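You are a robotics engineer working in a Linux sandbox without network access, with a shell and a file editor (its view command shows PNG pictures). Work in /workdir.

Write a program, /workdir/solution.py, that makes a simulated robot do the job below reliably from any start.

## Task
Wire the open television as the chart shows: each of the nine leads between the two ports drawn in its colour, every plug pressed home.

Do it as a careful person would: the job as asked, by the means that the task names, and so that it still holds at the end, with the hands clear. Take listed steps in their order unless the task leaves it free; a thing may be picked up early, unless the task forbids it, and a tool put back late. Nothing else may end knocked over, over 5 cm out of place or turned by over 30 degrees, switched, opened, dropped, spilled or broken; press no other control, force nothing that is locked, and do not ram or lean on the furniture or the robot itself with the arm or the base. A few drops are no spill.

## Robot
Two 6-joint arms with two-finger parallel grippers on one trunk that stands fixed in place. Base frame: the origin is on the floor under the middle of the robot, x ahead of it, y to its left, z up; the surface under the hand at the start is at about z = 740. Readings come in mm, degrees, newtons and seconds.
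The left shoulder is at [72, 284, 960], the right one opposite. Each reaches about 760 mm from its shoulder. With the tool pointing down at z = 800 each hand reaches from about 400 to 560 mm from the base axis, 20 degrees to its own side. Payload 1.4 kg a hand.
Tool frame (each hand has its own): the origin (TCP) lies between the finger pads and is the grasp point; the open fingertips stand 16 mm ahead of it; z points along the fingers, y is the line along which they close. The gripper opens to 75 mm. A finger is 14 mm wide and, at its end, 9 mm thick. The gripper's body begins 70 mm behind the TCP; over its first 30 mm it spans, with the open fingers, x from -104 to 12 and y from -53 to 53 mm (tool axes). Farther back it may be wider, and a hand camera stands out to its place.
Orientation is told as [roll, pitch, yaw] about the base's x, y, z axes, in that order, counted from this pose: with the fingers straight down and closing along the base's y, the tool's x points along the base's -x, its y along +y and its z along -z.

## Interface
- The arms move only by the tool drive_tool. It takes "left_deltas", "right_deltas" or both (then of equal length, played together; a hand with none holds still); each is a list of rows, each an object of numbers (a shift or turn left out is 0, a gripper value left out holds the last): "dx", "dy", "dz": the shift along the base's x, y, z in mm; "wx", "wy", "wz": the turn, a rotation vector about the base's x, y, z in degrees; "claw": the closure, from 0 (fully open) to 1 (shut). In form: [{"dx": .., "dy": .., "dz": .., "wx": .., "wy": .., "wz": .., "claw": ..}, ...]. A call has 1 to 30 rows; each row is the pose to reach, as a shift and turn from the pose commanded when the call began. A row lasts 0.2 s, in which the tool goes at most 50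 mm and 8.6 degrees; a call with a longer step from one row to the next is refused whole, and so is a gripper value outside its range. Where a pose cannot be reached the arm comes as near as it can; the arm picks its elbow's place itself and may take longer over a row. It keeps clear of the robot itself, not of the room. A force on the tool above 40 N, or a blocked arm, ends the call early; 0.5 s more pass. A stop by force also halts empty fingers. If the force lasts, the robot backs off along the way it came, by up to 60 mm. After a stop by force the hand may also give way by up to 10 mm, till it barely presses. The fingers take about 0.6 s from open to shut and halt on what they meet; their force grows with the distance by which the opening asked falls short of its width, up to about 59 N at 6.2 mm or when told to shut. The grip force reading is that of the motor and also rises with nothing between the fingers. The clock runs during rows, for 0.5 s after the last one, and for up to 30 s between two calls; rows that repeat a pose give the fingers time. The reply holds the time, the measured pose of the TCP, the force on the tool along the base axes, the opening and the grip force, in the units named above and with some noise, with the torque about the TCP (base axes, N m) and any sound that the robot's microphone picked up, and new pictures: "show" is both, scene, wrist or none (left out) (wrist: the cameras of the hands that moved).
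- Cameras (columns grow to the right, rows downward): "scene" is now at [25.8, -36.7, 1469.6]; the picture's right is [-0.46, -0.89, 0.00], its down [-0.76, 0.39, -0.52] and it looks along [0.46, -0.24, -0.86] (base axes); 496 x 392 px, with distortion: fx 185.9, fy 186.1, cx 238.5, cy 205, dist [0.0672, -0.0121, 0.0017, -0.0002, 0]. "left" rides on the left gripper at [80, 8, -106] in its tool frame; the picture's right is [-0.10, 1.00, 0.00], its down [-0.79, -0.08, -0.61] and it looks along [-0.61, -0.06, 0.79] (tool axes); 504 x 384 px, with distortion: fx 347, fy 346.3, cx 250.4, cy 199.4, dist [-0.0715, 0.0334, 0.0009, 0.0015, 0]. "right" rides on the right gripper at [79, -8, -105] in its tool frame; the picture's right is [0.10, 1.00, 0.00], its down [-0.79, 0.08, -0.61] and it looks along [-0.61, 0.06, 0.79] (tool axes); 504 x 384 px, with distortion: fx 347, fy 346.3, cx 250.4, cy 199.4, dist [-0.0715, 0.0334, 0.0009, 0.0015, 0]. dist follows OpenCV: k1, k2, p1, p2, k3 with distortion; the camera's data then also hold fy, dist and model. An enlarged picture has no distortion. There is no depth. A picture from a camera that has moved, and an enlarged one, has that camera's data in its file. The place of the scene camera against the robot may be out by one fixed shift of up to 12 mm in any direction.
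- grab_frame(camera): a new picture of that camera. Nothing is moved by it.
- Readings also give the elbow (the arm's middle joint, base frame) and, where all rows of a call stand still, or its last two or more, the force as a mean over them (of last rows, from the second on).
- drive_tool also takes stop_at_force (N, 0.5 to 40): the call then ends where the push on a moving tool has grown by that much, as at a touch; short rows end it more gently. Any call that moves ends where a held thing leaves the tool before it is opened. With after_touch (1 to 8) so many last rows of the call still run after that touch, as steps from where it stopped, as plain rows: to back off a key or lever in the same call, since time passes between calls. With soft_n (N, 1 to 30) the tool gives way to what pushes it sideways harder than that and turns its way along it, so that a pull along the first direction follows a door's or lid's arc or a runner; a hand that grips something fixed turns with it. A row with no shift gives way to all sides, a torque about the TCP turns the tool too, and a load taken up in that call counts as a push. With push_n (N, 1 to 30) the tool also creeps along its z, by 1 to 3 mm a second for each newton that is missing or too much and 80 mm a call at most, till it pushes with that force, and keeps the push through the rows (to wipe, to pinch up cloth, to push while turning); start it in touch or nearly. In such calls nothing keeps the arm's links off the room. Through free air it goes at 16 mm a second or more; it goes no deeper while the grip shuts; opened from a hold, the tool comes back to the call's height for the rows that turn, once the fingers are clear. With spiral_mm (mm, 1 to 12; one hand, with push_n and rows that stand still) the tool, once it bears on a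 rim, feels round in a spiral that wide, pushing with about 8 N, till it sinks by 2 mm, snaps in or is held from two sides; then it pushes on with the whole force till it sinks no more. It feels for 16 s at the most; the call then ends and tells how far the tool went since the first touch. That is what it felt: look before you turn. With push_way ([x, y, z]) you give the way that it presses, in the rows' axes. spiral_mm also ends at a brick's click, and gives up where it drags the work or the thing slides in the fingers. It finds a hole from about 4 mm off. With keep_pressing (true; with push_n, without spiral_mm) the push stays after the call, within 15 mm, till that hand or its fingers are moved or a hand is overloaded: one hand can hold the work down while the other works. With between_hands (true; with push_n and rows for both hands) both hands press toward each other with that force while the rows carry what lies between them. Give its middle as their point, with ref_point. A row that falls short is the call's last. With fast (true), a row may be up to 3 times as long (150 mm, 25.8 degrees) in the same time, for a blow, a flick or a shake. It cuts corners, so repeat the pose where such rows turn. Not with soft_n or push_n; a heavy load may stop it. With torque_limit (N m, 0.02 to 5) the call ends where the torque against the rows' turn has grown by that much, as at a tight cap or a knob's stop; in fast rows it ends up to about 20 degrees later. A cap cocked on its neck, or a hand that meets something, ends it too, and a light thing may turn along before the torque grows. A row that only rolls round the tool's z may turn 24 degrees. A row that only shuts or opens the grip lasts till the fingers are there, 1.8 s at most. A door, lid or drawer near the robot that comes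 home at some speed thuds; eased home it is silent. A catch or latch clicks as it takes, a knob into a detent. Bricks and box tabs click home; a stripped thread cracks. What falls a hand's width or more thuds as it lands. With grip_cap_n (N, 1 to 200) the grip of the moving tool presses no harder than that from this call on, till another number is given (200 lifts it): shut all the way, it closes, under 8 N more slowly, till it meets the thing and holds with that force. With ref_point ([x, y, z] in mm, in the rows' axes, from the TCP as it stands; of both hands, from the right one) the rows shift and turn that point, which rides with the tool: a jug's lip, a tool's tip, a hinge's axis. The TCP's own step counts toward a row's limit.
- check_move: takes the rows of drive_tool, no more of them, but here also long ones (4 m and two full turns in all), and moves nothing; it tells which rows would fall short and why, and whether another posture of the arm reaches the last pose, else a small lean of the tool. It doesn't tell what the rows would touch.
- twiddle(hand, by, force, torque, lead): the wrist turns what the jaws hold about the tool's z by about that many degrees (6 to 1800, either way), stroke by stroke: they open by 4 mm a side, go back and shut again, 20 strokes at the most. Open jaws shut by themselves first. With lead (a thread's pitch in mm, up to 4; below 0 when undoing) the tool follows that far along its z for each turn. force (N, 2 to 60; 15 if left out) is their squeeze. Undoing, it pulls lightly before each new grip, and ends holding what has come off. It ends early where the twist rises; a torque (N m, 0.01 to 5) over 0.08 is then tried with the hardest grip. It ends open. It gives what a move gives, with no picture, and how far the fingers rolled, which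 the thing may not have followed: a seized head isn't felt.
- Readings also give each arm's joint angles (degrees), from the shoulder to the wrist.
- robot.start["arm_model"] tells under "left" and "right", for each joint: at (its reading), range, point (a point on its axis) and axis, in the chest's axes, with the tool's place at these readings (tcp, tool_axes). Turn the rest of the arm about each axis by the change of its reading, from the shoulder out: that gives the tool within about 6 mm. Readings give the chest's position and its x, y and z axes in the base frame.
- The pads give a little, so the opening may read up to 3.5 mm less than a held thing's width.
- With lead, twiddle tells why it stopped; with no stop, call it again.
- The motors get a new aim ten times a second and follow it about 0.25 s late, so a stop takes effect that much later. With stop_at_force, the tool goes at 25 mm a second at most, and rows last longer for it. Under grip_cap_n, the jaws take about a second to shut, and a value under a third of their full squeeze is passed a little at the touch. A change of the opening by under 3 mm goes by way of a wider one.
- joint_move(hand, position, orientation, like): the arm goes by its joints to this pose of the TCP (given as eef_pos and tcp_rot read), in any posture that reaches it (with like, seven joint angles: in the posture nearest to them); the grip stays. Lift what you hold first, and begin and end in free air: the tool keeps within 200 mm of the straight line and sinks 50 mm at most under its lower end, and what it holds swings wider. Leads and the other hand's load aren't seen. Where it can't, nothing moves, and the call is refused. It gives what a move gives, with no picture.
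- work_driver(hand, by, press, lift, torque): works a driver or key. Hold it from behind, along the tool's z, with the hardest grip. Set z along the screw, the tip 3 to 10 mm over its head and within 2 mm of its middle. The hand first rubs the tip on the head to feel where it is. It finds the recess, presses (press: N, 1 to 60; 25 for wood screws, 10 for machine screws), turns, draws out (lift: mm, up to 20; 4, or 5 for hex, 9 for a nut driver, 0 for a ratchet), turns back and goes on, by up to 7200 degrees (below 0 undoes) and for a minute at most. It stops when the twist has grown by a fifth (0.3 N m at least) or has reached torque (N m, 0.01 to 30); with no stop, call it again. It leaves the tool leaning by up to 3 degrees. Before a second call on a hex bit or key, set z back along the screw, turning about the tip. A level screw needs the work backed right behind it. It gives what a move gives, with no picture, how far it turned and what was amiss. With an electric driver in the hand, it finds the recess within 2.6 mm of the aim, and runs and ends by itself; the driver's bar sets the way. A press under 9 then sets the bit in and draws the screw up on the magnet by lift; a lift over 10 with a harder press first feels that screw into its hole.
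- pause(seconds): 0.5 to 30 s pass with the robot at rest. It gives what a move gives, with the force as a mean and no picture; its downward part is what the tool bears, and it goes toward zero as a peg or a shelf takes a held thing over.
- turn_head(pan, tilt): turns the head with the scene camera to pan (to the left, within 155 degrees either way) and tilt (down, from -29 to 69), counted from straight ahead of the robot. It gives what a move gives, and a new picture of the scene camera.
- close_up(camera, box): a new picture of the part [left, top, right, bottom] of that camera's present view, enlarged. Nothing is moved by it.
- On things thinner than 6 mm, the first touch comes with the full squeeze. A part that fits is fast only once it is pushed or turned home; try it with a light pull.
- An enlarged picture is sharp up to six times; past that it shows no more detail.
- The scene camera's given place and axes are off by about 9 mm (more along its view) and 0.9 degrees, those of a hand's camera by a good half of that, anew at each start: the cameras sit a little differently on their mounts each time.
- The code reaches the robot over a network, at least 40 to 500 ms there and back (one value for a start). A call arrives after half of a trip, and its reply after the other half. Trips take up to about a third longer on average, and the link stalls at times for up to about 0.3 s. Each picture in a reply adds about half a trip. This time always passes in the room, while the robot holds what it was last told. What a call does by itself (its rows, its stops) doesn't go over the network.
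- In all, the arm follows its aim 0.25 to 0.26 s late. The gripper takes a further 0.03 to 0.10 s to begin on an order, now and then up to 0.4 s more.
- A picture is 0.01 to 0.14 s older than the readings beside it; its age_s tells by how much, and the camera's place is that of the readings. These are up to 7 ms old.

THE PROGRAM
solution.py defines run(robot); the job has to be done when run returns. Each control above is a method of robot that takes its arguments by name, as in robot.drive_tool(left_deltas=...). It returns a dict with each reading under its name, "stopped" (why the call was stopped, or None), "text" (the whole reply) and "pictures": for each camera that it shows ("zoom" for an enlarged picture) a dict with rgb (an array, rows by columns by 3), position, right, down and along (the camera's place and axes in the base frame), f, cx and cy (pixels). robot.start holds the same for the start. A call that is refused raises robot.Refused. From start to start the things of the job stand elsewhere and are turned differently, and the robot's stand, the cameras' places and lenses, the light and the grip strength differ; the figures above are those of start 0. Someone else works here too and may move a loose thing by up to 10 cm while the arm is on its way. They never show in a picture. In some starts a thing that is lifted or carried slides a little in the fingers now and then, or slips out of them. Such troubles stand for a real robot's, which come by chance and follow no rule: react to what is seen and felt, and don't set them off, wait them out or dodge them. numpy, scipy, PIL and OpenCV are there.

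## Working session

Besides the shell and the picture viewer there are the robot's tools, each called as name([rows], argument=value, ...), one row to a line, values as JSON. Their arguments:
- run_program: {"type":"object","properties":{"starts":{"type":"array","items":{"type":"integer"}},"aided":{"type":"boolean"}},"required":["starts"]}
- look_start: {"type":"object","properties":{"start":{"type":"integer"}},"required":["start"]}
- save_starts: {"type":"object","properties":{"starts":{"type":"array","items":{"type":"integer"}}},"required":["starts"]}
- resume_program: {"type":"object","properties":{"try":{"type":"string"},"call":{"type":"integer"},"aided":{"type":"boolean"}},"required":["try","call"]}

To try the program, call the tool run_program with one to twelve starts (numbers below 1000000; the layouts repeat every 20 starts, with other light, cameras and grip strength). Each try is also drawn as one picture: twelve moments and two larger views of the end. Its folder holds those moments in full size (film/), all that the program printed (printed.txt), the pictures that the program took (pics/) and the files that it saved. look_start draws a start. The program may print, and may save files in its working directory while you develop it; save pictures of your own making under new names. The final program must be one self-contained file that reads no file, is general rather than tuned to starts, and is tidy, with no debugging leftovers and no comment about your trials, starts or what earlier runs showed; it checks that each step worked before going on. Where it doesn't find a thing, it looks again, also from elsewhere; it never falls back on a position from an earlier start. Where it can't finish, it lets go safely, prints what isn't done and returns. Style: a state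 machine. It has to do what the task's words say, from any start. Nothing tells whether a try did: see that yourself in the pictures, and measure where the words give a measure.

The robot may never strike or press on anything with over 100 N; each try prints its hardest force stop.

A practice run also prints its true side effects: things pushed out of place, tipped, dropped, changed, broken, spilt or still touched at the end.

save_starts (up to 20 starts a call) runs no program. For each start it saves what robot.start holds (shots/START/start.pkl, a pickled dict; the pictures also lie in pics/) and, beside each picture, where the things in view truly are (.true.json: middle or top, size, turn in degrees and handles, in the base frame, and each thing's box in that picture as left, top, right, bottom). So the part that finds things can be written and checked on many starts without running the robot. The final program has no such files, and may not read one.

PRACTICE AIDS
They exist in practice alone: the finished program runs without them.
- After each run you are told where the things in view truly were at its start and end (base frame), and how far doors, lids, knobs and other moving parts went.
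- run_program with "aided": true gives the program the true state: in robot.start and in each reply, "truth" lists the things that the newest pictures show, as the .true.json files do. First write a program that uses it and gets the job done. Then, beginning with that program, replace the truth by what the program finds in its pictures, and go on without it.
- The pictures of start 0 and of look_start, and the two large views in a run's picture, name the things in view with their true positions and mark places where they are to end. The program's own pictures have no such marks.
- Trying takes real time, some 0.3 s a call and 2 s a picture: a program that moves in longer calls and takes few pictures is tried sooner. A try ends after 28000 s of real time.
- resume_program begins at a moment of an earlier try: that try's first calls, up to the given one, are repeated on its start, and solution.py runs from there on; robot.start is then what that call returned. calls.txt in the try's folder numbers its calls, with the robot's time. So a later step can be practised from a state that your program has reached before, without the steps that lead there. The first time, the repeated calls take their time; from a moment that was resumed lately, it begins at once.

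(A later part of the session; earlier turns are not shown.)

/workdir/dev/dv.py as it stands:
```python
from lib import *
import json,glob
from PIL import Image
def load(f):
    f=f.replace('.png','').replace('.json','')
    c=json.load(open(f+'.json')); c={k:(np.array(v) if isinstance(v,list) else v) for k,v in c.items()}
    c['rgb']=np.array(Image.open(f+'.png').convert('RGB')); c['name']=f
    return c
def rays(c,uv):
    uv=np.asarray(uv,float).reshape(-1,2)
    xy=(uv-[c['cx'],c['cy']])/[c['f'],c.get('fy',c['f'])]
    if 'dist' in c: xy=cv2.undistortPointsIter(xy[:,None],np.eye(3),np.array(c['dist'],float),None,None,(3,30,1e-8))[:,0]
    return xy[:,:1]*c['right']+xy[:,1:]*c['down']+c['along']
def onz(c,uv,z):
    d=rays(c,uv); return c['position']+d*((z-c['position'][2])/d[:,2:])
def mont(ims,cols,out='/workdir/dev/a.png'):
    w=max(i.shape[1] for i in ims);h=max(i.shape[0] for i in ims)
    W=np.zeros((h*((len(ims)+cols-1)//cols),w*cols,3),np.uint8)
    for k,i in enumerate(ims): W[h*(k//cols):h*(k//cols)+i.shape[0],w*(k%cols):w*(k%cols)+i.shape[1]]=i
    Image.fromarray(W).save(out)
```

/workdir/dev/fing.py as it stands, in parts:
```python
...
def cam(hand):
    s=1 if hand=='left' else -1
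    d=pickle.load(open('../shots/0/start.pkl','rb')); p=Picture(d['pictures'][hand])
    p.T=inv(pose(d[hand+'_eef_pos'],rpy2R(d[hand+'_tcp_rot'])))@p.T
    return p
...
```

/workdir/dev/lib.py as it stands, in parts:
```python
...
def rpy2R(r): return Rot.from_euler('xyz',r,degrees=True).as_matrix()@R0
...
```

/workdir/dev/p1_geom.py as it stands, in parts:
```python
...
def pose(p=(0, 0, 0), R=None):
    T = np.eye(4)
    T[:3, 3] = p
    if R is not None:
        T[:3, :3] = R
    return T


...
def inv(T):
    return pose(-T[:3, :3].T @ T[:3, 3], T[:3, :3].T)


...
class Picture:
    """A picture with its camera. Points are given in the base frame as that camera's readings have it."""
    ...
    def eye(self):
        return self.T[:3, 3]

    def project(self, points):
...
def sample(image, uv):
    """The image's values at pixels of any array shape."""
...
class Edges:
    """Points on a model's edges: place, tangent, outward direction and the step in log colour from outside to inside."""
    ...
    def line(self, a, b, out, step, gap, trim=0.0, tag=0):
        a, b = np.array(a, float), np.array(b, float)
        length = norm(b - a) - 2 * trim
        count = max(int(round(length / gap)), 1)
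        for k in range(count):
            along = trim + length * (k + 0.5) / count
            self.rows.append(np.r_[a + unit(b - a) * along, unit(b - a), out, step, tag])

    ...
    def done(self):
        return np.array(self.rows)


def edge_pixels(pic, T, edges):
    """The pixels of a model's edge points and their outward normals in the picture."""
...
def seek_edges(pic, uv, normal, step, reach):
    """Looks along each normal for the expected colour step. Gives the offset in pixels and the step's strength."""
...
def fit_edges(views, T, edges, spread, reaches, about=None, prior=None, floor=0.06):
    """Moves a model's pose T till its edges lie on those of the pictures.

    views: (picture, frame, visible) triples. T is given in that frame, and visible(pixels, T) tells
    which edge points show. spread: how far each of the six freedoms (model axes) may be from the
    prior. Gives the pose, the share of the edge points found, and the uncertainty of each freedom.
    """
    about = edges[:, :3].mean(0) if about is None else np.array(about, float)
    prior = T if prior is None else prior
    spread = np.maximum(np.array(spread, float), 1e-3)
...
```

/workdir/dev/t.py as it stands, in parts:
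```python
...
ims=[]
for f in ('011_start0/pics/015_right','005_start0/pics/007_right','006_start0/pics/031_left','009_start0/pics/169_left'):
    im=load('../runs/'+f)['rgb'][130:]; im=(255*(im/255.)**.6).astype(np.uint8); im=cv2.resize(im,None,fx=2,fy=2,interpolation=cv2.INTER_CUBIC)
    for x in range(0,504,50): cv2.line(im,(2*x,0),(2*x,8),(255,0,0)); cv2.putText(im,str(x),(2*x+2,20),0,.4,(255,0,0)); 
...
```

```bash
cd /workdir/dev; cat > fing2.py <<'E'
from dv import load,mont,pickle,rpy2R
from p1_geom import *
from scipy.optimize import least_squares
np.set_printoptions(precision=2,suppress=True,linewidth=170)
pics=[]
for s in range(20):
  d=pickle.load(open(f'../shots/{s}/start.pkl','rb'))
  for i,h in enumerate(('left','right')):
    p=Picture(d['pictures'][h]);p.T=inv(pose(d[h+'_eef_pos'],rpy2R(d[h+'_tcp_rot'])))@p.T
    pics.append((p,75,2*s+i))
    if s<3: print(p.T[:3,3],p.T[:3,2],p.f,p.c)
for f,w,i in (('009_start0/pics/169_left',0,0),('010_start0/pics/008_left',0,0),('005_start0/pics/007_right',33.3,1),('005_start0/pics/010_right',33.3,1),('005_start0/pics/020_right',16.6,1)):
    p=Picture(load('../runs/'+f));p.T=pics[i][0].T; pics.append((p,w,i))
v0=np.array([[4.5,0,16],[4.5,1.7,16],[3.3,6.9,-7.4],[6.4,22.7,-49.5],[-6,0,16],[-45,0,-37]])
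def model(V,w):
    A,B,Cc,D,F,H=V;E=Edges();dark=-np.ones(3)/3
    for s in (-1,1):
        q=lambda P:(P+[0,w/2,0])*[1,s,1]
        E.line(q(B),q(Cc),(0,s,0),dark,3,1.5);E.line(q(Cc),q(Cc+(D-Cc)*.75),(0,s,0),dark,4,3)
        for k in range(4): E.line(q(A),q(B),(1,0,1),dark,5)
        if w>10: E.line(q(F),q(F+(H-F)*.6),(0,-s,0),dark,5,2)
    return E.done()
def lin(V,w,n):
    return model(V,w)[:,:3]
V=v0.copy();off=np.zeros((40,3))
for p,w,i in pics[:40]:
    E=model(V,w);best=None
    G=np.stack(np.meshgrid(np.arange(-14,15,1.),np.arange(-10,11,1.),np.arange(-14,15,1.)),-1).reshape(-1,3)
    uv,nn=edge_pixels(p,np.eye(4),E);U=p.project(E[None,:,:3]+G[:,None]);L=p.log.mean(2)
    sc=np.clip(sample(L,U+1.5*nn)-sample(L,U-1.5*nn),-.3,.3).mean(1);off[i]=G[sc.argmax()]
for it,reach in enumerate((4,3,2,2)):
    obs=[]
    for p,w,i in pics:
        E=model(V,w);uv,nn=edge_pixels(p,pose(off[i]),E);o,st=seek_edges(p,uv,nn,E[:,9:12],reach)
        # keep sample parameters fixed
        obs.append((uv+o[:,None]*nn,nn,(st>.1)*1.))
    Vb=V.copy()
    def pts(Vn,w):
        E=model(Vb,w)[:,:3]; out=E.copy()
        return out
    free=[(0,0),(0,2),(1,1),(2,0),(2,1),(2,2),(3,0),(3,1),(4,0),(5,0)]
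    def mk(x):
        W=Vb.copy()
        for (a,b),v in zip(free,x): W[a,b]+=v
        W[1,[0,2]]=W[0,[0,2]];W[4,2]=W[0,2];return W
    base={w:model(Vb,w)[:,:3] for w in (75,0,33.3,16.6)}
    dP={w:np.array([(model(mk(.001*e),w)[:,:3]-base[w])/.001 for e in np.eye(len(free))]) for w in base}
    def res(x):
        o=x[len(free):].reshape(-1,3);P={w:base[w]+np.tensordot(x[:len(free)],dP[w],1) for w in base}
        return np.concatenate([((p.project(P[w]+o[i])-u)*nn).sum(1)*k/.4 for (p,w,i),(u,nn,k) in zip(pics,obs)]+[o.ravel()/4,x[:len(free)]/5])
    s=least_squares(res,np.r_[np.zeros(len(free)),off.ravel()],loss='soft_l1',max_nfev=15)
    V=mk(s.x[:len(free)]);off=s.x[len(free):].reshape(-1,3);print(V.ravel(),np.median(abs(s.fun))*.4)
print(off.mean(0),off.std(0),abs(off).max(0),off[:6])
ims=[]
for p,w,i in pics[:4]+pics[-4:]:
    im=cv2.resize(p.rgb[110:330,100:400],None,fx=1.5,fy=1.5)
    for u in p.project(model(V,w)[:,:3]+off[i]): cv2.circle(im,tuple(((u-[100,110]+.5)*1.5).astype(int)),1,(255,0,0),-1)
    ims.append(im)
mont(ims,4)
E
python3 fing2.py
```

```text
[  79.72    7.87 -106.2 ] [-0.61 -0.06  0.79] [347.  346.3] [250.4 199.4]
[  78.93   -7.7  -104.37] [-0.61  0.06  0.79] [347.  346.3] [250.4 199.4]
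[  79.78    7.26 -106.5 ] [-0.61 -0.06  0.79] [347.  346.3] [250.4 199.4]
[  79.6    -8.77 -105.87] [-0.61  0.06  0.79] [347.  346.3] [250.4 199.4]
[  80.09    7.83 -106.18] [-0.61 -0.06  0.79] [347.  346.3] [250.4 199.4]
[  79.93   -7.92 -106.07] [-0.61  0.06  0.79] [347.  346.3] [250.4 199.4]
[  5.84   0.    14.91   5.84   2.43  14.91   6.75   6.53 -12.14   7.27  21.6  -49.5   -7.27   0.    14.91 -45.93   0.   -37.  ] 0.24581043923509416
[  6.65   0.    14.31   6.65   2.25  14.31   7.15   6.66 -12.6    7.8   21.42 -49.5   -7.35   0.    14.31 -44.49   0.   -37.  ] 0.19981168356180848
[  6.73   0.    14.29   6.73   2.25  14.29   7.21   6.68 -12.63   7.86  21.43 -49.5   -7.33   0.    14.29 -44.28   0.   -37.  ] 0.19203544566574557
[  6.75   0.    14.27   6.75   2.25  14.27   7.21   6.68 -12.63   7.88  21.41 -49.5   -7.32   0.    14.27 -44.26   0.   -37.  ] 0.19110048255533918
[0.16 0.01 0.13] [4.99 2.78 5.76] [13.47  6.11 15.09] [[-5.93 -0.04  0.23]
 [-3.12  1.01 14.1 ]
 [-5.02  0.76  3.88]
 [-4.47 -2.4   2.89]
 [-2.88  4.35 -5.12]
 [-0.59  4.16 -3.22]]
```

View /workdir/dev/a.png

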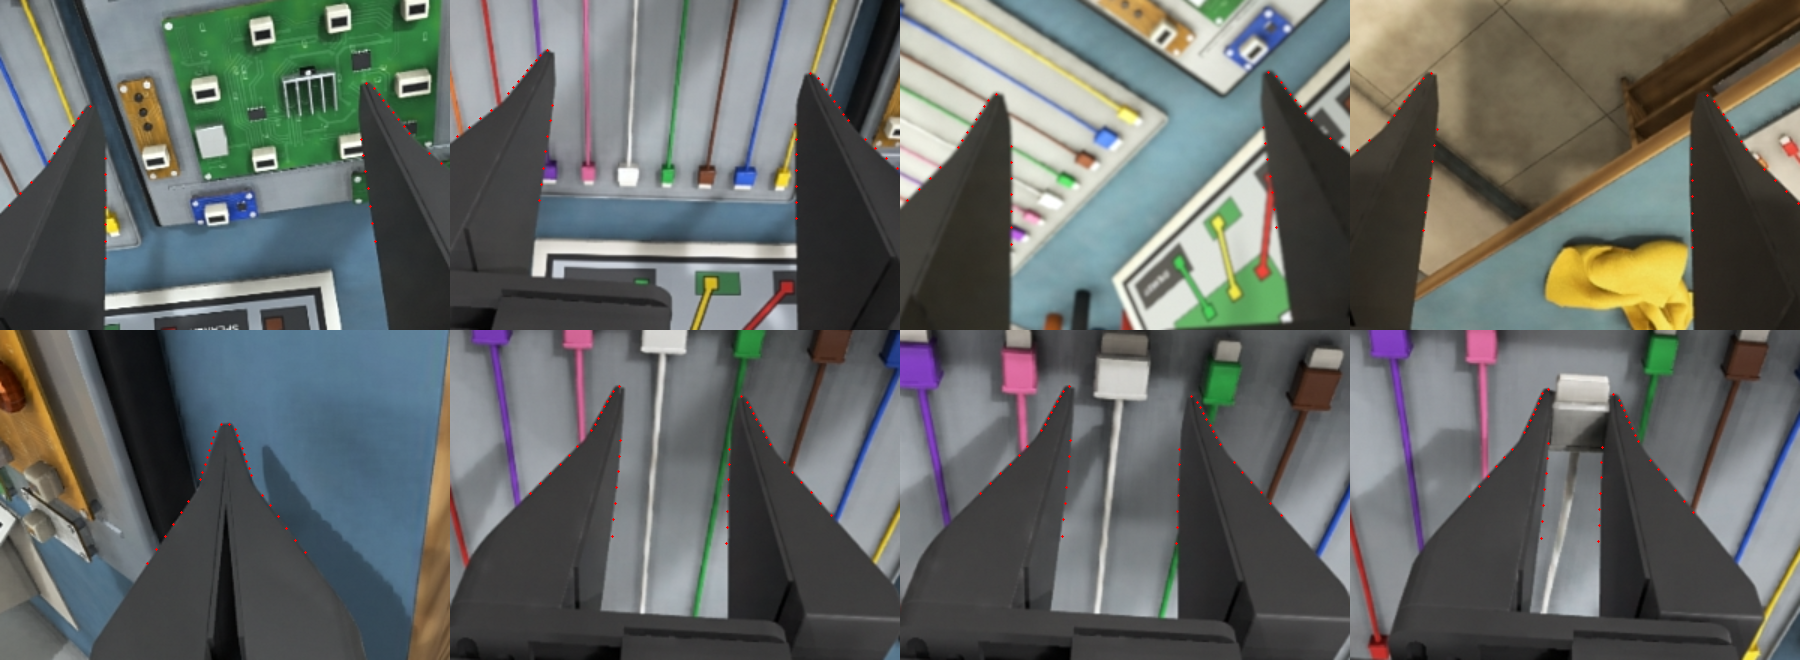

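```bash
cd /workdir; ls; ls dev runs; cat dev/lib.py
```

```text
dev
pics
runs
shots
solution.py
start0
dev:
a.png
b.png
ba0.pkl
ba0.py
ba1.pkl
ba1.py
dv.py
e1.py
e2.py
e3.py
e4.py
e5.py
e6.py
e7.py
fing.py
fing2.py
kin0.py
lay.py
lib.py
m.py
m0.png
m12.png
m18.png
m6.png
mont.py
p1_geom.py
t.py

runs:
002_start1
003_start0
004_start0
005_start0
006_start0
007_start0
008_start0
009_start0
010_start0
011_start0
import numpy as np, cv2, time, pickle
from scipy.spatial.transform import Rotation as Rot
np.set_printoptions(precision=2,suppress=True,linewidth=170)
R0=np.diag([-1.,1,-1])
SIDE={'left':1,'right':-1}
def rot(axis,deg):
    a=np.array(axis,float); return Rot.from_rotvec(a/np.linalg.norm(a)*np.radians(deg)).as_matrix()
def rx(d): return rot([1,0,0],d)
def ry(d): return rot([0,1,0],d)
def rz(d): return rot([0,0,1],d)
def rvec(R): return np.degrees(Rot.from_matrix(R).as_rotvec())
def rpy2R(r): return Rot.from_euler('xyz',r,degrees=True).as_matrix()@R0
def R2rpy(R): return Rot.from_matrix(R@R0.T).as_euler('xyz',degrees=True)
def fk(hand,q):
    s=SIDE[hand]
    R=rz(-s*q[0]); p=np.array([60,300.*s,960])+R@[20,0,0]
    R=R@ry(q[1]); p=p+R@[0,0,264]
    R=R@ry(q[3]-90); p=p+R@[245,0,60]
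    R=R@ry(q[4]-90); p=p+R@[0,0,-74]
    R=R@rx(s*(q[5]-90))@rz(s*q[6]); p=p+R@[-44,0,-166.3]
    return p,R@R0
LO=np.array([-148,-88,0,2,-88,2,-118.]);HI=np.array([173,118,0,175,88,178,118.])
def ik(hand,p,R):
    s=SIDE[hand]
    W=np.array(p)-166.3*R[:,2]-44*R[:,0]-[60,300*s,960]
    yaw=np.degrees(np.arctan2(W[1],W[0]))
    B=rz(-yaw); z=B@R[:,2]; W=B@W
    pitch=np.degrees(np.arctan2(-z[0],-z[2]))
    side=np.degrees(np.arcsin(np.clip(z[1],-1,1)))
    M=rx(-side)@ry(-pitch)@B@R@R0
    roll=np.degrees(np.arctan2(M[1,0],M[0,0]))
    J=W+ry(pitch)@[0,0,74]-[20,0,0]
    d=np.hypot(J[0],J[2]); a,b=264,np.hypot(245,60)
    c=(d*d-a*a-b*b)/(2*a*b)
    if abs(c)>1: return None
    e=np.arccos(c)
    q2=np.degrees(np.arctan2(J[0],J[2])-np.arctan2(b*np.sin(e),a+b*np.cos(e)))
    q4=np.degrees(e)+np.degrees(np.arctan2(60,245))
    q5=pitch-q2-(q4-90)+90
    return np.array([-s*yaw,q2,0,q4,q5,90+s*side,s*roll])
def margin(q):
    if q is None: return -99
    m=np.minimum(q-LO,HI-q); m[2]=99; m[3]=min(m[3],q[3]-13.8); return m.min()
class Rig:
    def __init__(s,robot):
        s.robot=robot; s.r=robot.start; s.n=0; s.log=[]
    def pose(s,h): return np.array(s.r[h+'_eef_pos']),rpy2R(s.r[h+'_tcp_rot'])
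    def note(s,r,h=None,tag=''):
        if 'clock' in r: s.r=r
        if h:
            extra=[l for l in r['text'].split('\n') if not l.startswith(('left_','right_','chest','head pan','clock','left joints','right joints'))]
            print(f"{tag} t={r['clock']} {h} p={r[h+'_eef_pos']} r={r[h+'_tcp_rot']} F={r[h+'_force']} w={r[h+'_grip_width']} gf={r[h+'_grip_force']} q={r[h+'_joint angles']}",' | '.join(extra)[:260])
        return r
    def rel(s,h,d=(0,0,0),w=(0,0,0),claw=None,step=30,astep=7,hold=0,tag='',**kw):
        d=np.array(d,float);w=np.array(w,float)
        n=int(max(1,np.ceil(np.linalg.norm(d)/step),np.ceil(np.linalg.norm(w)/astep)))
        rows=[]
        for k in list(range(1,n+1))+[n]*hold:
            row=dict(zip(('dx','dy','dz','wx','wy','wz'),map(float,np.r_[d,w]*k/n)))
            if claw is not None: row['claw']=claw
            rows.append(row)
        return s.note(s.robot.drive_tool(**{h+'_deltas':rows},**kw),h,tag)
    def go(s,h,p,R=None,**kw):
        p0,Rc=s.pose(h)
        return s.rel(h,np.array(p)-p0,(0,0,0) if R is None else rvec(R@Rc.T),**kw)
    def grip(s,h,width,**kw):
        return s.note(s.robot.drive_tool(**{h+'_deltas':[dict(claw=1-width/75)]},**kw),h,'grip')
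    def pic(s,cam): return s.robot.grab_frame(camera=cam)['pictures'][cam]
    def zoom(s,cam,c,k):
        W,H=(496,392) if cam=='scene' else (504,384)
        w,h=W/k/2,H/k/2
        x=min(max(c[0],w),W-w);y=min(max(c[1],h),H-h)
        return s.robot.close_up(camera=cam,box=[int(round(v)) for v in (x-w,y-h,x+w,y+h)])['pictures']['zoom']
def proj(c,P):
    P=np.asarray(P,float)-c['position']
    x,y,z=P@np.array(c['right']),P@np.array(c['down']),P@np.array(c['along'])
    x,y=x/z,y/z
    if 'dist' in c:
        k1,k2,p1,p2,k3=c['dist'];r=x*x+y*y;g=1+k1*r+k2*r*r+k3*r**3
        x,y=x*g+2*p1*x*y+p2*(r+2*x*x),y*g+p1*(r+2*y*y)+2*p2*x*y
    return np.stack([c['cx']+c['f']*x,c['cy']+c.get('fy',c['f'])*y],-1)
def truth(r,name):
    print('   truth',[(t['centre'],t['yaw'],t.get('tilt'),t.get('foot_top_z')) for t in r.get('truth',[]) if t['name']==name])
```

```bash
cd /workdir; cat dev/p1_geom.py; cat dev/dv.py; cat dev/lay.py; cat dev/mont.py
```

```text
import cv2
import numpy as np
from scipy.spatial.transform import Rotation

# ---------------------------------------------------------------- geometry
# Poses are 4 x 4 matrices; lengths are in mm and angles in degrees.

UP = np.array([0.0, 0.0, 1.0])


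def pose(p=(0, 0, 0), R=None):
    T = np.eye(4)
    T[:3, 3] = p
    if R is not None:
        T[:3, :3] = R
    return T


def turn(vector):
    """The rotation matrix of a rotation vector."""
    return Rotation.from_rotvec(np.radians(vector)).as_matrix()


def turn_of(R):
    return np.degrees(Rotation.from_matrix(R).as_rotvec())


def rx(a):
    c, s = np.cos(np.radians(a)), np.sin(np.radians(a))
    return np.array([[1, 0, 0], [0, c, -s], [0, s, c]])


def ry(a):
    c, s = np.cos(np.radians(a)), np.sin(np.radians(a))
    return np.array([[c, 0, s], [0, 1, 0], [-s, 0, c]])


def rz(a):
    c, s = np.cos(np.radians(a)), np.sin(np.radians(a))
    return np.array([[c, -s, 0], [s, c, 0], [0, 0, 1]])


def inv(T):
    return pose(-T[:3, :3].T @ T[:3, 3], T[:3, :3].T)


def apply(T, points):
    return np.asarray(points, float) @ T[:3, :3].T + T[:3, 3]


def norm(v):
    return np.linalg.norm(v, axis=-1)


def unit(v):
    v = np.asarray(v, float)
    return v / np.maximum(norm(v), 1e-9)[..., None]


def heading(v):
    return np.degrees(np.arctan2(v[1], v[0]))


def wrap(a):
    return (a + 180) % 360 - 180


def nudge(x, about):
    """The motion that shifts by x[:3] and turns by x[3:] about a point."""
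    R = turn(x[3:])
    return pose(about - R @ about + x[:3], R)


class Picture:
    """A picture with its camera. Points are given in the base frame as that camera's readings have it."""

    def __init__(self, data):
        self.rgb = np.asarray(data["rgb"])
        self.size = np.array(self.rgb.shape[1::-1])
        axes = np.column_stack([data["right"], data["down"], data["along"]])
        self.T = pose(data["position"], Rotation.from_matrix(axes).as_matrix())
        self.f = np.array([data["f"], data.get("fy", data["f"])], float)
        self.c = np.array([data["cx"], data["cy"]], float)
        self.dist = np.array(data.get("dist", np.zeros(5)), float)
        self.log = np.log(cv2.GaussianBlur(self.rgb.astype(np.float32), (0, 0), 0.7) + 12)

    @property
    def eye(self):
        return self.T[:3, 3]

    def project(self, points):
        q = (np.asarray(points, float) - self.eye) @ self.T[:3, :3]
        depth = np.maximum(q[..., 2], 1e-3)
        x, y = np.clip(q[..., 0] / depth, -2, 2), np.clip(q[..., 1] / depth, -2, 2)
        if self.dist.any():
            k1, k2, p1, p2, k3 = self.dist
            r = x * x + y * y
            g = 1 + r * (k1 + r * (k2 + r * k3))
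            x, y = x * g + 2 * p1 * x * y + p2 * (r + 2 * x * x), y * g + p1 * (r + 2 * y * y) + 2 * p2 * x * y
        return np.stack([x, y], -1) * self.f + self.c

    def rays(self, pixels):
        xy = (np.asarray(pixels, float).reshape(-1, 2) - self.c) / self.f
        if self.dist.any():
            xy = cv2.undistortPointsIter(xy[:, None], np.eye(3), self.dist, None, None, (3, 30, 1e-8))[:, 0]
        return unit(np.c_[xy, np.ones(len(xy))] @ self.T[:3, :3].T)

    def on_plane(self, pixels, frame, z):
        """Where the pixels' rays meet the level z of a frame, in that frame."""
        eye, rays = apply(inv(frame), self.eye), self.rays(pixels) @ frame[:3, :3]
        return eye + rays * ((z - eye[2]) / np.minimum(rays[:, 2:], -1e-3))

    def inside(self, uv, margin=0):
        return ((uv >= margin) & (uv <= self.size - 1 - margin)).all(-1)


def sample(image, uv):
    """The image's values at pixels of any array shape."""
    flat = np.asarray(uv, np.float32).reshape(-1, 2)
    count, width = len(flat), 1024
    flat = np.concatenate([flat, np.zeros((-count % width or width, 2), np.float32)]).reshape(-1, width, 2)
    out = cv2.remap(image, flat, None, cv2.INTER_LINEAR, borderMode=cv2.BORDER_REPLICATE)
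    return out.reshape(-1, *image.shape[2:])[:count].reshape(uv.shape[:-1] + image.shape[2:])


class Edges:
    """Points on a model's edges: place, tangent, outward direction and the step in log colour from outside to inside."""

    def __init__(self):
        self.rows = []

    def line(self, a, b, out, step, gap, trim=0.0, tag=0):
        a, b = np.array(a, float), np.array(b, float)
        length = norm(b - a) - 2 * trim
        count = max(int(round(length / gap)), 1)
        for k in range(count):
            along = trim + length * (k + 0.5) / count
            self.rows.append(np.r_[a + unit(b - a) * along, unit(b - a), out, step, tag])

    def rectangle(self, x0, x1, y0, y1, z, step, gap, trim, tag=0):
        self.line((x0, y0, z), (x0, y1, z), (-1, 0, 0), step, gap, trim, tag)
        self.line((x1, y0, z), (x1, y1, z), (1, 0, 0), step, gap, trim, tag)
        self.line((x0, y0, z), (x1, y0, z), (0, -1, 0), step, gap, trim, tag)
        self.line((x0, y1, z), (x1, y1, z), (0, 1, 0), step, gap, trim, tag)

    def done(self):
        return np.array(self.rows)


def edge_pixels(pic, T, edges):
    """The pixels of a model's edge points and their outward normals in the picture."""
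    P = apply(T, edges[:, :3])
    uv = pic.project(P)
    along = unit(pic.project(P + 0.2 * edges[:, 3:6] @ T[:3, :3].T) - uv)
    normal = along[:, ::-1] * [1, -1]
    outward = pic.project(P + 0.2 * edges[:, 6:9] @ T[:3, :3].T) - uv
    return uv, normal * np.where((normal * outward).sum(1) < 0, -1, 1)[:, None]


def seek_edges(pic, uv, normal, step, reach):
    """Looks along each normal for the expected colour step. Gives the offset in pixels and the step's strength."""
    offsets = np.arange(-reach - 2, reach + 3.0)
    side = normal[:, None, ::-1] * [1, -1]
    line = uv[:, None] + offsets[None, :, None] * normal[:, None]
    colours = sum(sample(pic.log, line + k * side) for k in (-1, 0, 1)) / 3
    profile = np.einsum("nkc,nc->nk", colours, step)
    slope = profile[:, :-2] - profile[:, 2:]
    near = 1 - 0.5 * (offsets[2:-2] / (reach + 1)) ** 2
    peak = (slope[:, 1:-1] >= slope[:, :-2]) & (slope[:, 1:-1] >= slope[:, 2:])
    best = (np.where(peak, np.sqrt(np.maximum(slope[:, 1:-1], 0)), 0) * near).argmax(1)
    rows = np.arange(len(uv))
    a, b, c = slope[rows, best], slope[rows, best + 1], slope[rows, best + 2]
    fine = np.clip(0.5 * (a - c) / np.minimum(a - 2 * b + c, -1e-6), -0.5, 0.5)
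    return offsets[best + 2] + fine, np.where(peak[rows, best], b, 0)


def fit_edges(views, T, edges, spread, reaches, about=None, prior=None, floor=0.06):
    """Moves a model's pose T till its edges lie on those of the pictures.

    views: (picture, frame, visible) triples. T is given in that frame, and visible(pixels, T) tells
    which edge points show. spread: how far each of the six freedoms (model axes) may be from the
    prior. Gives the pose, the share of the edge points found, and the uncertainty of each freedom.
    """
    about = edges[:, :3].mean(0) if about is None else np.array(about, float)
    prior = T if prior is None else prior
    spread = np.maximum(np.array(spread, float), 1e-3)
    share, doubt = 0.0, spread
    for reach in reaches:
        J, miss, weight, looked = [], [], [], 0
        for pic, frame, visible in views:
            uv, normal = edge_pixels(pic, frame @ T, edges)
            use = pic.inside(uv, 3) & visible(uv, T)
            if not use.any():
                continue
            uv, normal, part = uv[use], normal[use], edges[use]
            offset, strength = seek_edges(pic, uv, normal, part[:, 9:12], reach)
            moved = [pic.project(apply(frame @ T @ nudge(d, about), part[:, :3])) for d in 0.05 * np.eye(6)]
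            J.append(np.stack([((m - uv) * normal).sum(1) / 0.05 for m in moved], 1))
            miss.append(offset)
            weight.append(np.clip(strength / floor - 1, 0, 1))
            looked += len(uv)
        if looked < 6:
            return T, 0.0, spread
        J, miss, weight = np.concatenate(J), np.concatenate(miss), np.concatenate(weight)
        away = inv(prior) @ T
        away = np.r_[apply(away, about) - about, turn_of(away[:3, :3])]
        x, noise = np.zeros(6), max(reach / 2.5, 1.0)
        for scale in (2.0, 1.4, 1.0, 0.7, 0.5, 0.5):
            w = weight / (1 + ((miss - J @ x) / (scale * noise)) ** 2) ** 2 / noise ** 2
            H = J.T @ (J * w[:, None]) + np.diag(spread ** -2.0)
            x = np.linalg.solve(H, J.T @ (w * miss) - away / spread ** 2)
        T = T @ nudge(x, about)
        share = float((weight * (abs(miss - J @ x) < 1.5 * noise)).sum() / looked)
        doubt = np.sqrt(np.diag(np.linalg.inv(H)))
    return T, share, doubt
from lib import *
import json,glob
from PIL import Image
def load(f):
    f=f.replace('.png','').replace('.json','')
    c=json.load(open(f+'.json')); c={k:(np.array(v) if isinstance(v,list) else v) for k,v in c.items()}
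    c['rgb']=np.array(Image.open(f+'.png').convert('RGB')); c['name']=f
    return c
def rays(c,uv):
    uv=np.asarray(uv,float).reshape(-1,2)
    xy=(uv-[c['cx'],c['cy']])/[c['f'],c.get('fy',c['f'])]
    if 'dist' in c: xy=cv2.undistortPointsIter(xy[:,None],np.eye(3),np.array(c['dist'],float),None,None,(3,30,1e-8))[:,0]
    return xy[:,:1]*c['right']+xy[:,1:]*c['down']+c['along']
def onz(c,uv,z):
    d=rays(c,uv); return c['position']+d*((z-c['position'][2])/d[:,2:])
def mont(ims,cols,out='/workdir/dev/a.png'):
    w=max(i.shape[1] for i in ims);h=max(i.shape[0] for i in ims)
    W=np.zeros((h*((len(ims)+cols-1)//cols),w*cols,3),np.uint8)
    for k,i in enumerate(ims): W[h*(k//cols):h*(k//cols)+i.shape[0],w*(k%cols):w*(k%cols)+i.shape[1]]=i
    Image.fromarray(W).save(out)
from dv import *
PORT={'pink':((223.5,252.5),(172.5,294)),'blue':((224,132),(175,59)),'purple':((224,-53),(175,-7)),'white':((129,180),(129,101)),'orange':((158.5,-86),(108.5,-38)),'brown':((0,296),(73,294)),'red':((0,176),(73,101)),'yellow':((-4,83),(73,53.5)),'green':((0,0),(73,5.5))}
def layout(s):
    th=[t for c in ('scene','left','right') for t in json.load(open(f'/workdir/shots/{s}/pics/000_{c}.true.json'))['things']]
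    y=np.array([t['centre'] for t in th if t['name']=='yellow lead'][0]);p=np.array([t['centre'] for t in th if t['name']=='pink lead'][0])
    a=np.degrees(np.arctan2(*(y-p)[1::-1]))-90
    return a,y
def ports(s):
    a,y=layout(s)
    o=y+rz(a)@[256-388,-20+165,0];R=rz(a+1.3)
    return {k:[(o+R@[*q,0])*[1,1,0]+[0,0,780] for q in v] for k,v in PORT.items()},a+1.3
if __name__=='__main__':
  for s in range(20):
    P,a=ports(s)
    print(s,round(a),' '.join(f"{k}{i}=({P[k][i][0]:.0f},{P[k][i][1]:.0f})" for k,i in (('brown',0),('brown',1),('red',0),('yellow',0),('green',0),('pink',0),('purple',0),('orange',0))))
import sys
from PIL import Image, ImageDraw
out=sys.argv[1]; cols=int(sys.argv[2]); fs=sys.argv[3:]
ims=[Image.open(f).convert('RGB') for f in fs]
w=max(i.width for i in ims); h=max(i.height for i in ims)
W=Image.new('RGB',(w*cols,h*((len(ims)+cols-1)//cols)))
for i,im in enumerate(ims):
    ImageDraw.Draw(im).text((3,3),fs[i].split('/')[-1],fill='red')
    W.paste(im,(w*(i%cols),h*(i//cols)))
W.save(out)
```

View /workdir/start0/pics/000_scene.png

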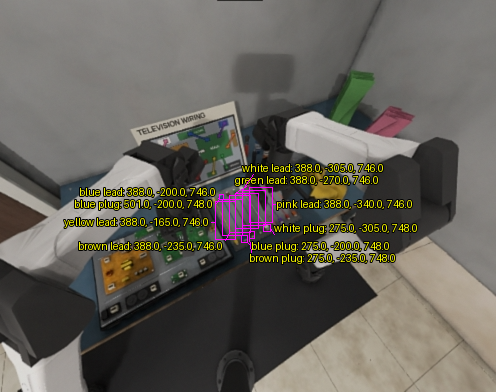

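```bash
cd /workdir; for d in runs/00[3-9]* runs/01*; do echo $d $(ls $d/pics | grep png | tr '\n' ' '); done; cat dev/fing2.py; cat dev/e3.py
```

```text
runs/003_start0 000_left.png 000_right.png 000_scene.png
runs/004_start0 000_left.png 000_right.png 000_scene.png 005_scene.png 006_zoom.png 007_zoom.png 008_zoom.png 009_zoom.png 010_zoom.png 011_zoom.png 012_zoom.png 013_zoom.png 014_zoom.png
runs/005_start0 000_left.png 000_right.png 000_scene.png 004_scene.png 007_right.png 008_zoom.png 010_right.png 011_zoom.png 014_right.png 015_zoom.png 017_right.png 018_zoom.png 020_right.png 021_zoom.png 022_zoom.png 024_zoom.png 027_zoom.png 028_right.png
runs/006_start0 000_left.png 000_right.png 000_scene.png 007_left.png 008_zoom.png 009_scene.png 010_scene.png 011_zoom.png 013_zoom.png 014_left.png 020_left.png 022_left.png 024_left.png 027_left.png 029_left.png 031_left.png 034_left.png 035_zoom.png 037_left.png 038_zoom.png 041_left.png 042_zoom.png
runs/007_start0 000_left.png 000_right.png 000_scene.png 004_scene.png 008_zoom.png 011_zoom.png 013_zoom.png 015_zoom.png 019_zoom.png 021_zoom.png 023_zoom.png 025_zoom.png 028_zoom.png 030_zoom.png 032_zoom.png
runs/008_start0 000_left.png 000_right.png 000_scene.png
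runs/009_start0 000_left.png 000_right.png 000_scene.png 168_scene.png 169_left.png 171_left.png 174_left.png 177_scene.png
runs/010_start0 000_left.png 000_right.png 000_scene.png 007_scene.png 008_left.png 010_left.png 014_left.png 017_left.png 021_left.png 023_scene.png
runs/011_start0 000_left.png 000_right.png 000_scene.png 005_right.png 007_right.png 010_right.png 012_right.png 015_right.png 017_right.png 020_right.png 022_right.png 025_right.png 026_zoom.png 027_zoom.png 028_zoom.png 031_right.png 032_zoom.png 036_right.png 037_zoom.png 041_right.png 042_zoom.png 047_right.png 048_zoom.png
from dv import load,mont,pickle,rpy2R
from p1_geom import *
from scipy.optimize import least_squares
np.set_printoptions(precision=2,suppress=True,linewidth=170)
pics=[]
for s in range(20):
  d=pickle.load(open(f'../shots/{s}/start.pkl','rb'))
  for i,h in enumerate(('left','right')):
    p=Picture(d['pictures'][h]);p.T=inv(pose(d[h+'_eef_pos'],rpy2R(d[h+'_tcp_rot'])))@p.T
    pics.append((p,75,2*s+i))
    if s<3: print(p.T[:3,3],p.T[:3,2],p.f,p.c)
for f,w,i in (('009_start0/pics/169_left',0,0),('010_start0/pics/008_left',0,0),('005_start0/pics/007_right',33.3,1),('005_start0/pics/010_right',33.3,1),('005_start0/pics/020_right',16.6,1)):
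    p=Picture(load('../runs/'+f));p.T=pics[i][0].T; pics.append((p,w,i))
v0=np.array([[4.5,0,16],[4.5,1.7,16],[3.3,6.9,-7.4],[6.4,22.7,-49.5],[-6,0,16],[-45,0,-37]])
def model(V,w):
    A,B,Cc,D,F,H=V;E=Edges();dark=-np.ones(3)/3
    for s in (-1,1):
        q=lambda P:(P+[0,w/2,0])*[1,s,1]
        E.line(q(B),q(Cc),(0,s,0),dark,3,1.5);E.line(q(Cc),q(Cc+(D-Cc)*.75),(0,s,0),dark,4,3)
        for k in range(4): E.line(q(A),q(B),(1,0,1),dark,5)
        if w>10: E.line(q(F),q(F+(H-F)*.6),(0,-s,0),dark,5,2)
    return E.done()
def lin(V,w,n):
    return model(V,w)[:,:3]
V=v0.copy();off=np.zeros((40,3))
for p,w,i in pics[:40]:
    E=model(V,w);best=None
    G=np.stack(np.meshgrid(np.arange(-14,15,1.),np.arange(-10,11,1.),np.arange(-14,15,1.)),-1).reshape(-1,3)
    uv,nn=edge_pixels(p,np.eye(4),E);U=p.project(E[None,:,:3]+G[:,None]);L=p.log.mean(2)
    sc=np.clip(sample(L,U+1.5*nn)-sample(L,U-1.5*nn),-.3,.3).mean(1);off[i]=G[sc.argmax()]
for it,reach in enumerate((4,3,2,2)):
    obs=[]
    for p,w,i in pics:
        E=model(V,w);uv,nn=edge_pixels(p,pose(off[i]),E);o,st=seek_edges(p,uv,nn,E[:,9:12],reach)
        # keep sample parameters fixed
        obs.append((uv+o[:,None]*nn,nn,(st>.1)*1.))
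    Vb=V.copy()
    def pts(Vn,w):
        E=model(Vb,w)[:,:3]; out=E.copy()
        return out
    free=[(0,0),(0,2),(1,1),(2,0),(2,1),(2,2),(3,0),(3,1),(4,0),(5,0)]
    def mk(x):
        W=Vb.copy()
        for (a,b),v in zip(free,x): W[a,b]+=v
        W[1,[0,2]]=W[0,[0,2]];W[4,2]=W[0,2];return W
    base={w:model(Vb,w)[:,:3] for w in (75,0,33.3,16.6)}
    dP={w:np.array([(model(mk(.001*e),w)[:,:3]-base[w])/.001 for e in np.eye(len(free))]) for w in base}
    def res(x):
        o=x[len(free):].reshape(-1,3);P={w:base[w]+np.tensordot(x[:len(free)],dP[w],1) for w in base}
        return np.concatenate([((p.project(P[w]+o[i])-u)*nn).sum(1)*k/.4 for (p,w,i),(u,nn,k) in zip(pics,obs)]+[o.ravel()/4,x[:len(free)]/5])
    s=least_squares(res,np.r_[np.zeros(len(free)),off.ravel()],loss='soft_l1',max_nfev=15)
    V=mk(s.x[:len(free)]);off=s.x[len(free):].reshape(-1,3);print(V.ravel(),np.median(abs(s.fun))*.4)
print(off.mean(0),off.std(0),abs(off).max(0),off[:6])
ims=[]
for p,w,i in pics[:4]+pics[-4:]:
    im=cv2.resize(p.rgb[110:330,100:400],None,fx=1.5,fy=1.5)
    for u in p.project(model(V,w)[:,:3]+off[i]): cv2.circle(im,tuple(((u-[100,110]+.5)*1.5).astype(int)),1,(255,0,0),-1)
    ims.append(im)
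mont(ims,4)
def run(robot):
    g=Rig(robot)
    g.go('left',[300,250,1000]); g.go('left',[100,580,1000])
    g.note(robot.turn_head(pan=-20,tilt=65))
    h='right'
    def look(k=3):
        r=robot.close_up(camera=h,box=[166,90,334,218]); truth(r,'yellow plug')
    R=ry(25)@R0
    tip=np.array([277,-165,749.]); z=R[:,2]
    g.go(h,tip-16*z+[0,0,40],R,claw=0.6); g.go(h,tip-16*z+[0,0,15],R);g.go(h,tip-16*z+[0,0,15],R)
    look()
    g.rel(h,[0,0,-20],stop_at_force=4,step=5)
    look()
    g.grip(h,0,grip_cap_n=10); look()
    g.rel(h,[0,0,40]); look()
    R=ry(-30)@R0
    g.go(h,[290,-165,790],R); g.go(h,[290,-165,785],R); look()
    g.rel(h,[0,0,-30],stop_at_force=4,step=5); look()
    for k in range(4):
        g.rel(h,[-4,0,0],step=2); look()
    g.rel(h,[0,0,30]); look()
```

```bash
cd /workdir; python dev/mont.py dev/a.png 3 runs/011_start0/pics/{005_right,015_right,025_right,027_zoom,032_zoom,048_zoom}.png; python dev/mont.py dev/b.png 3 runs/005_start0/pics/{007_right,008_zoom,015_zoom,021_zoom,024_zoom,027_zoom}.png
```

```text
(no output)
```

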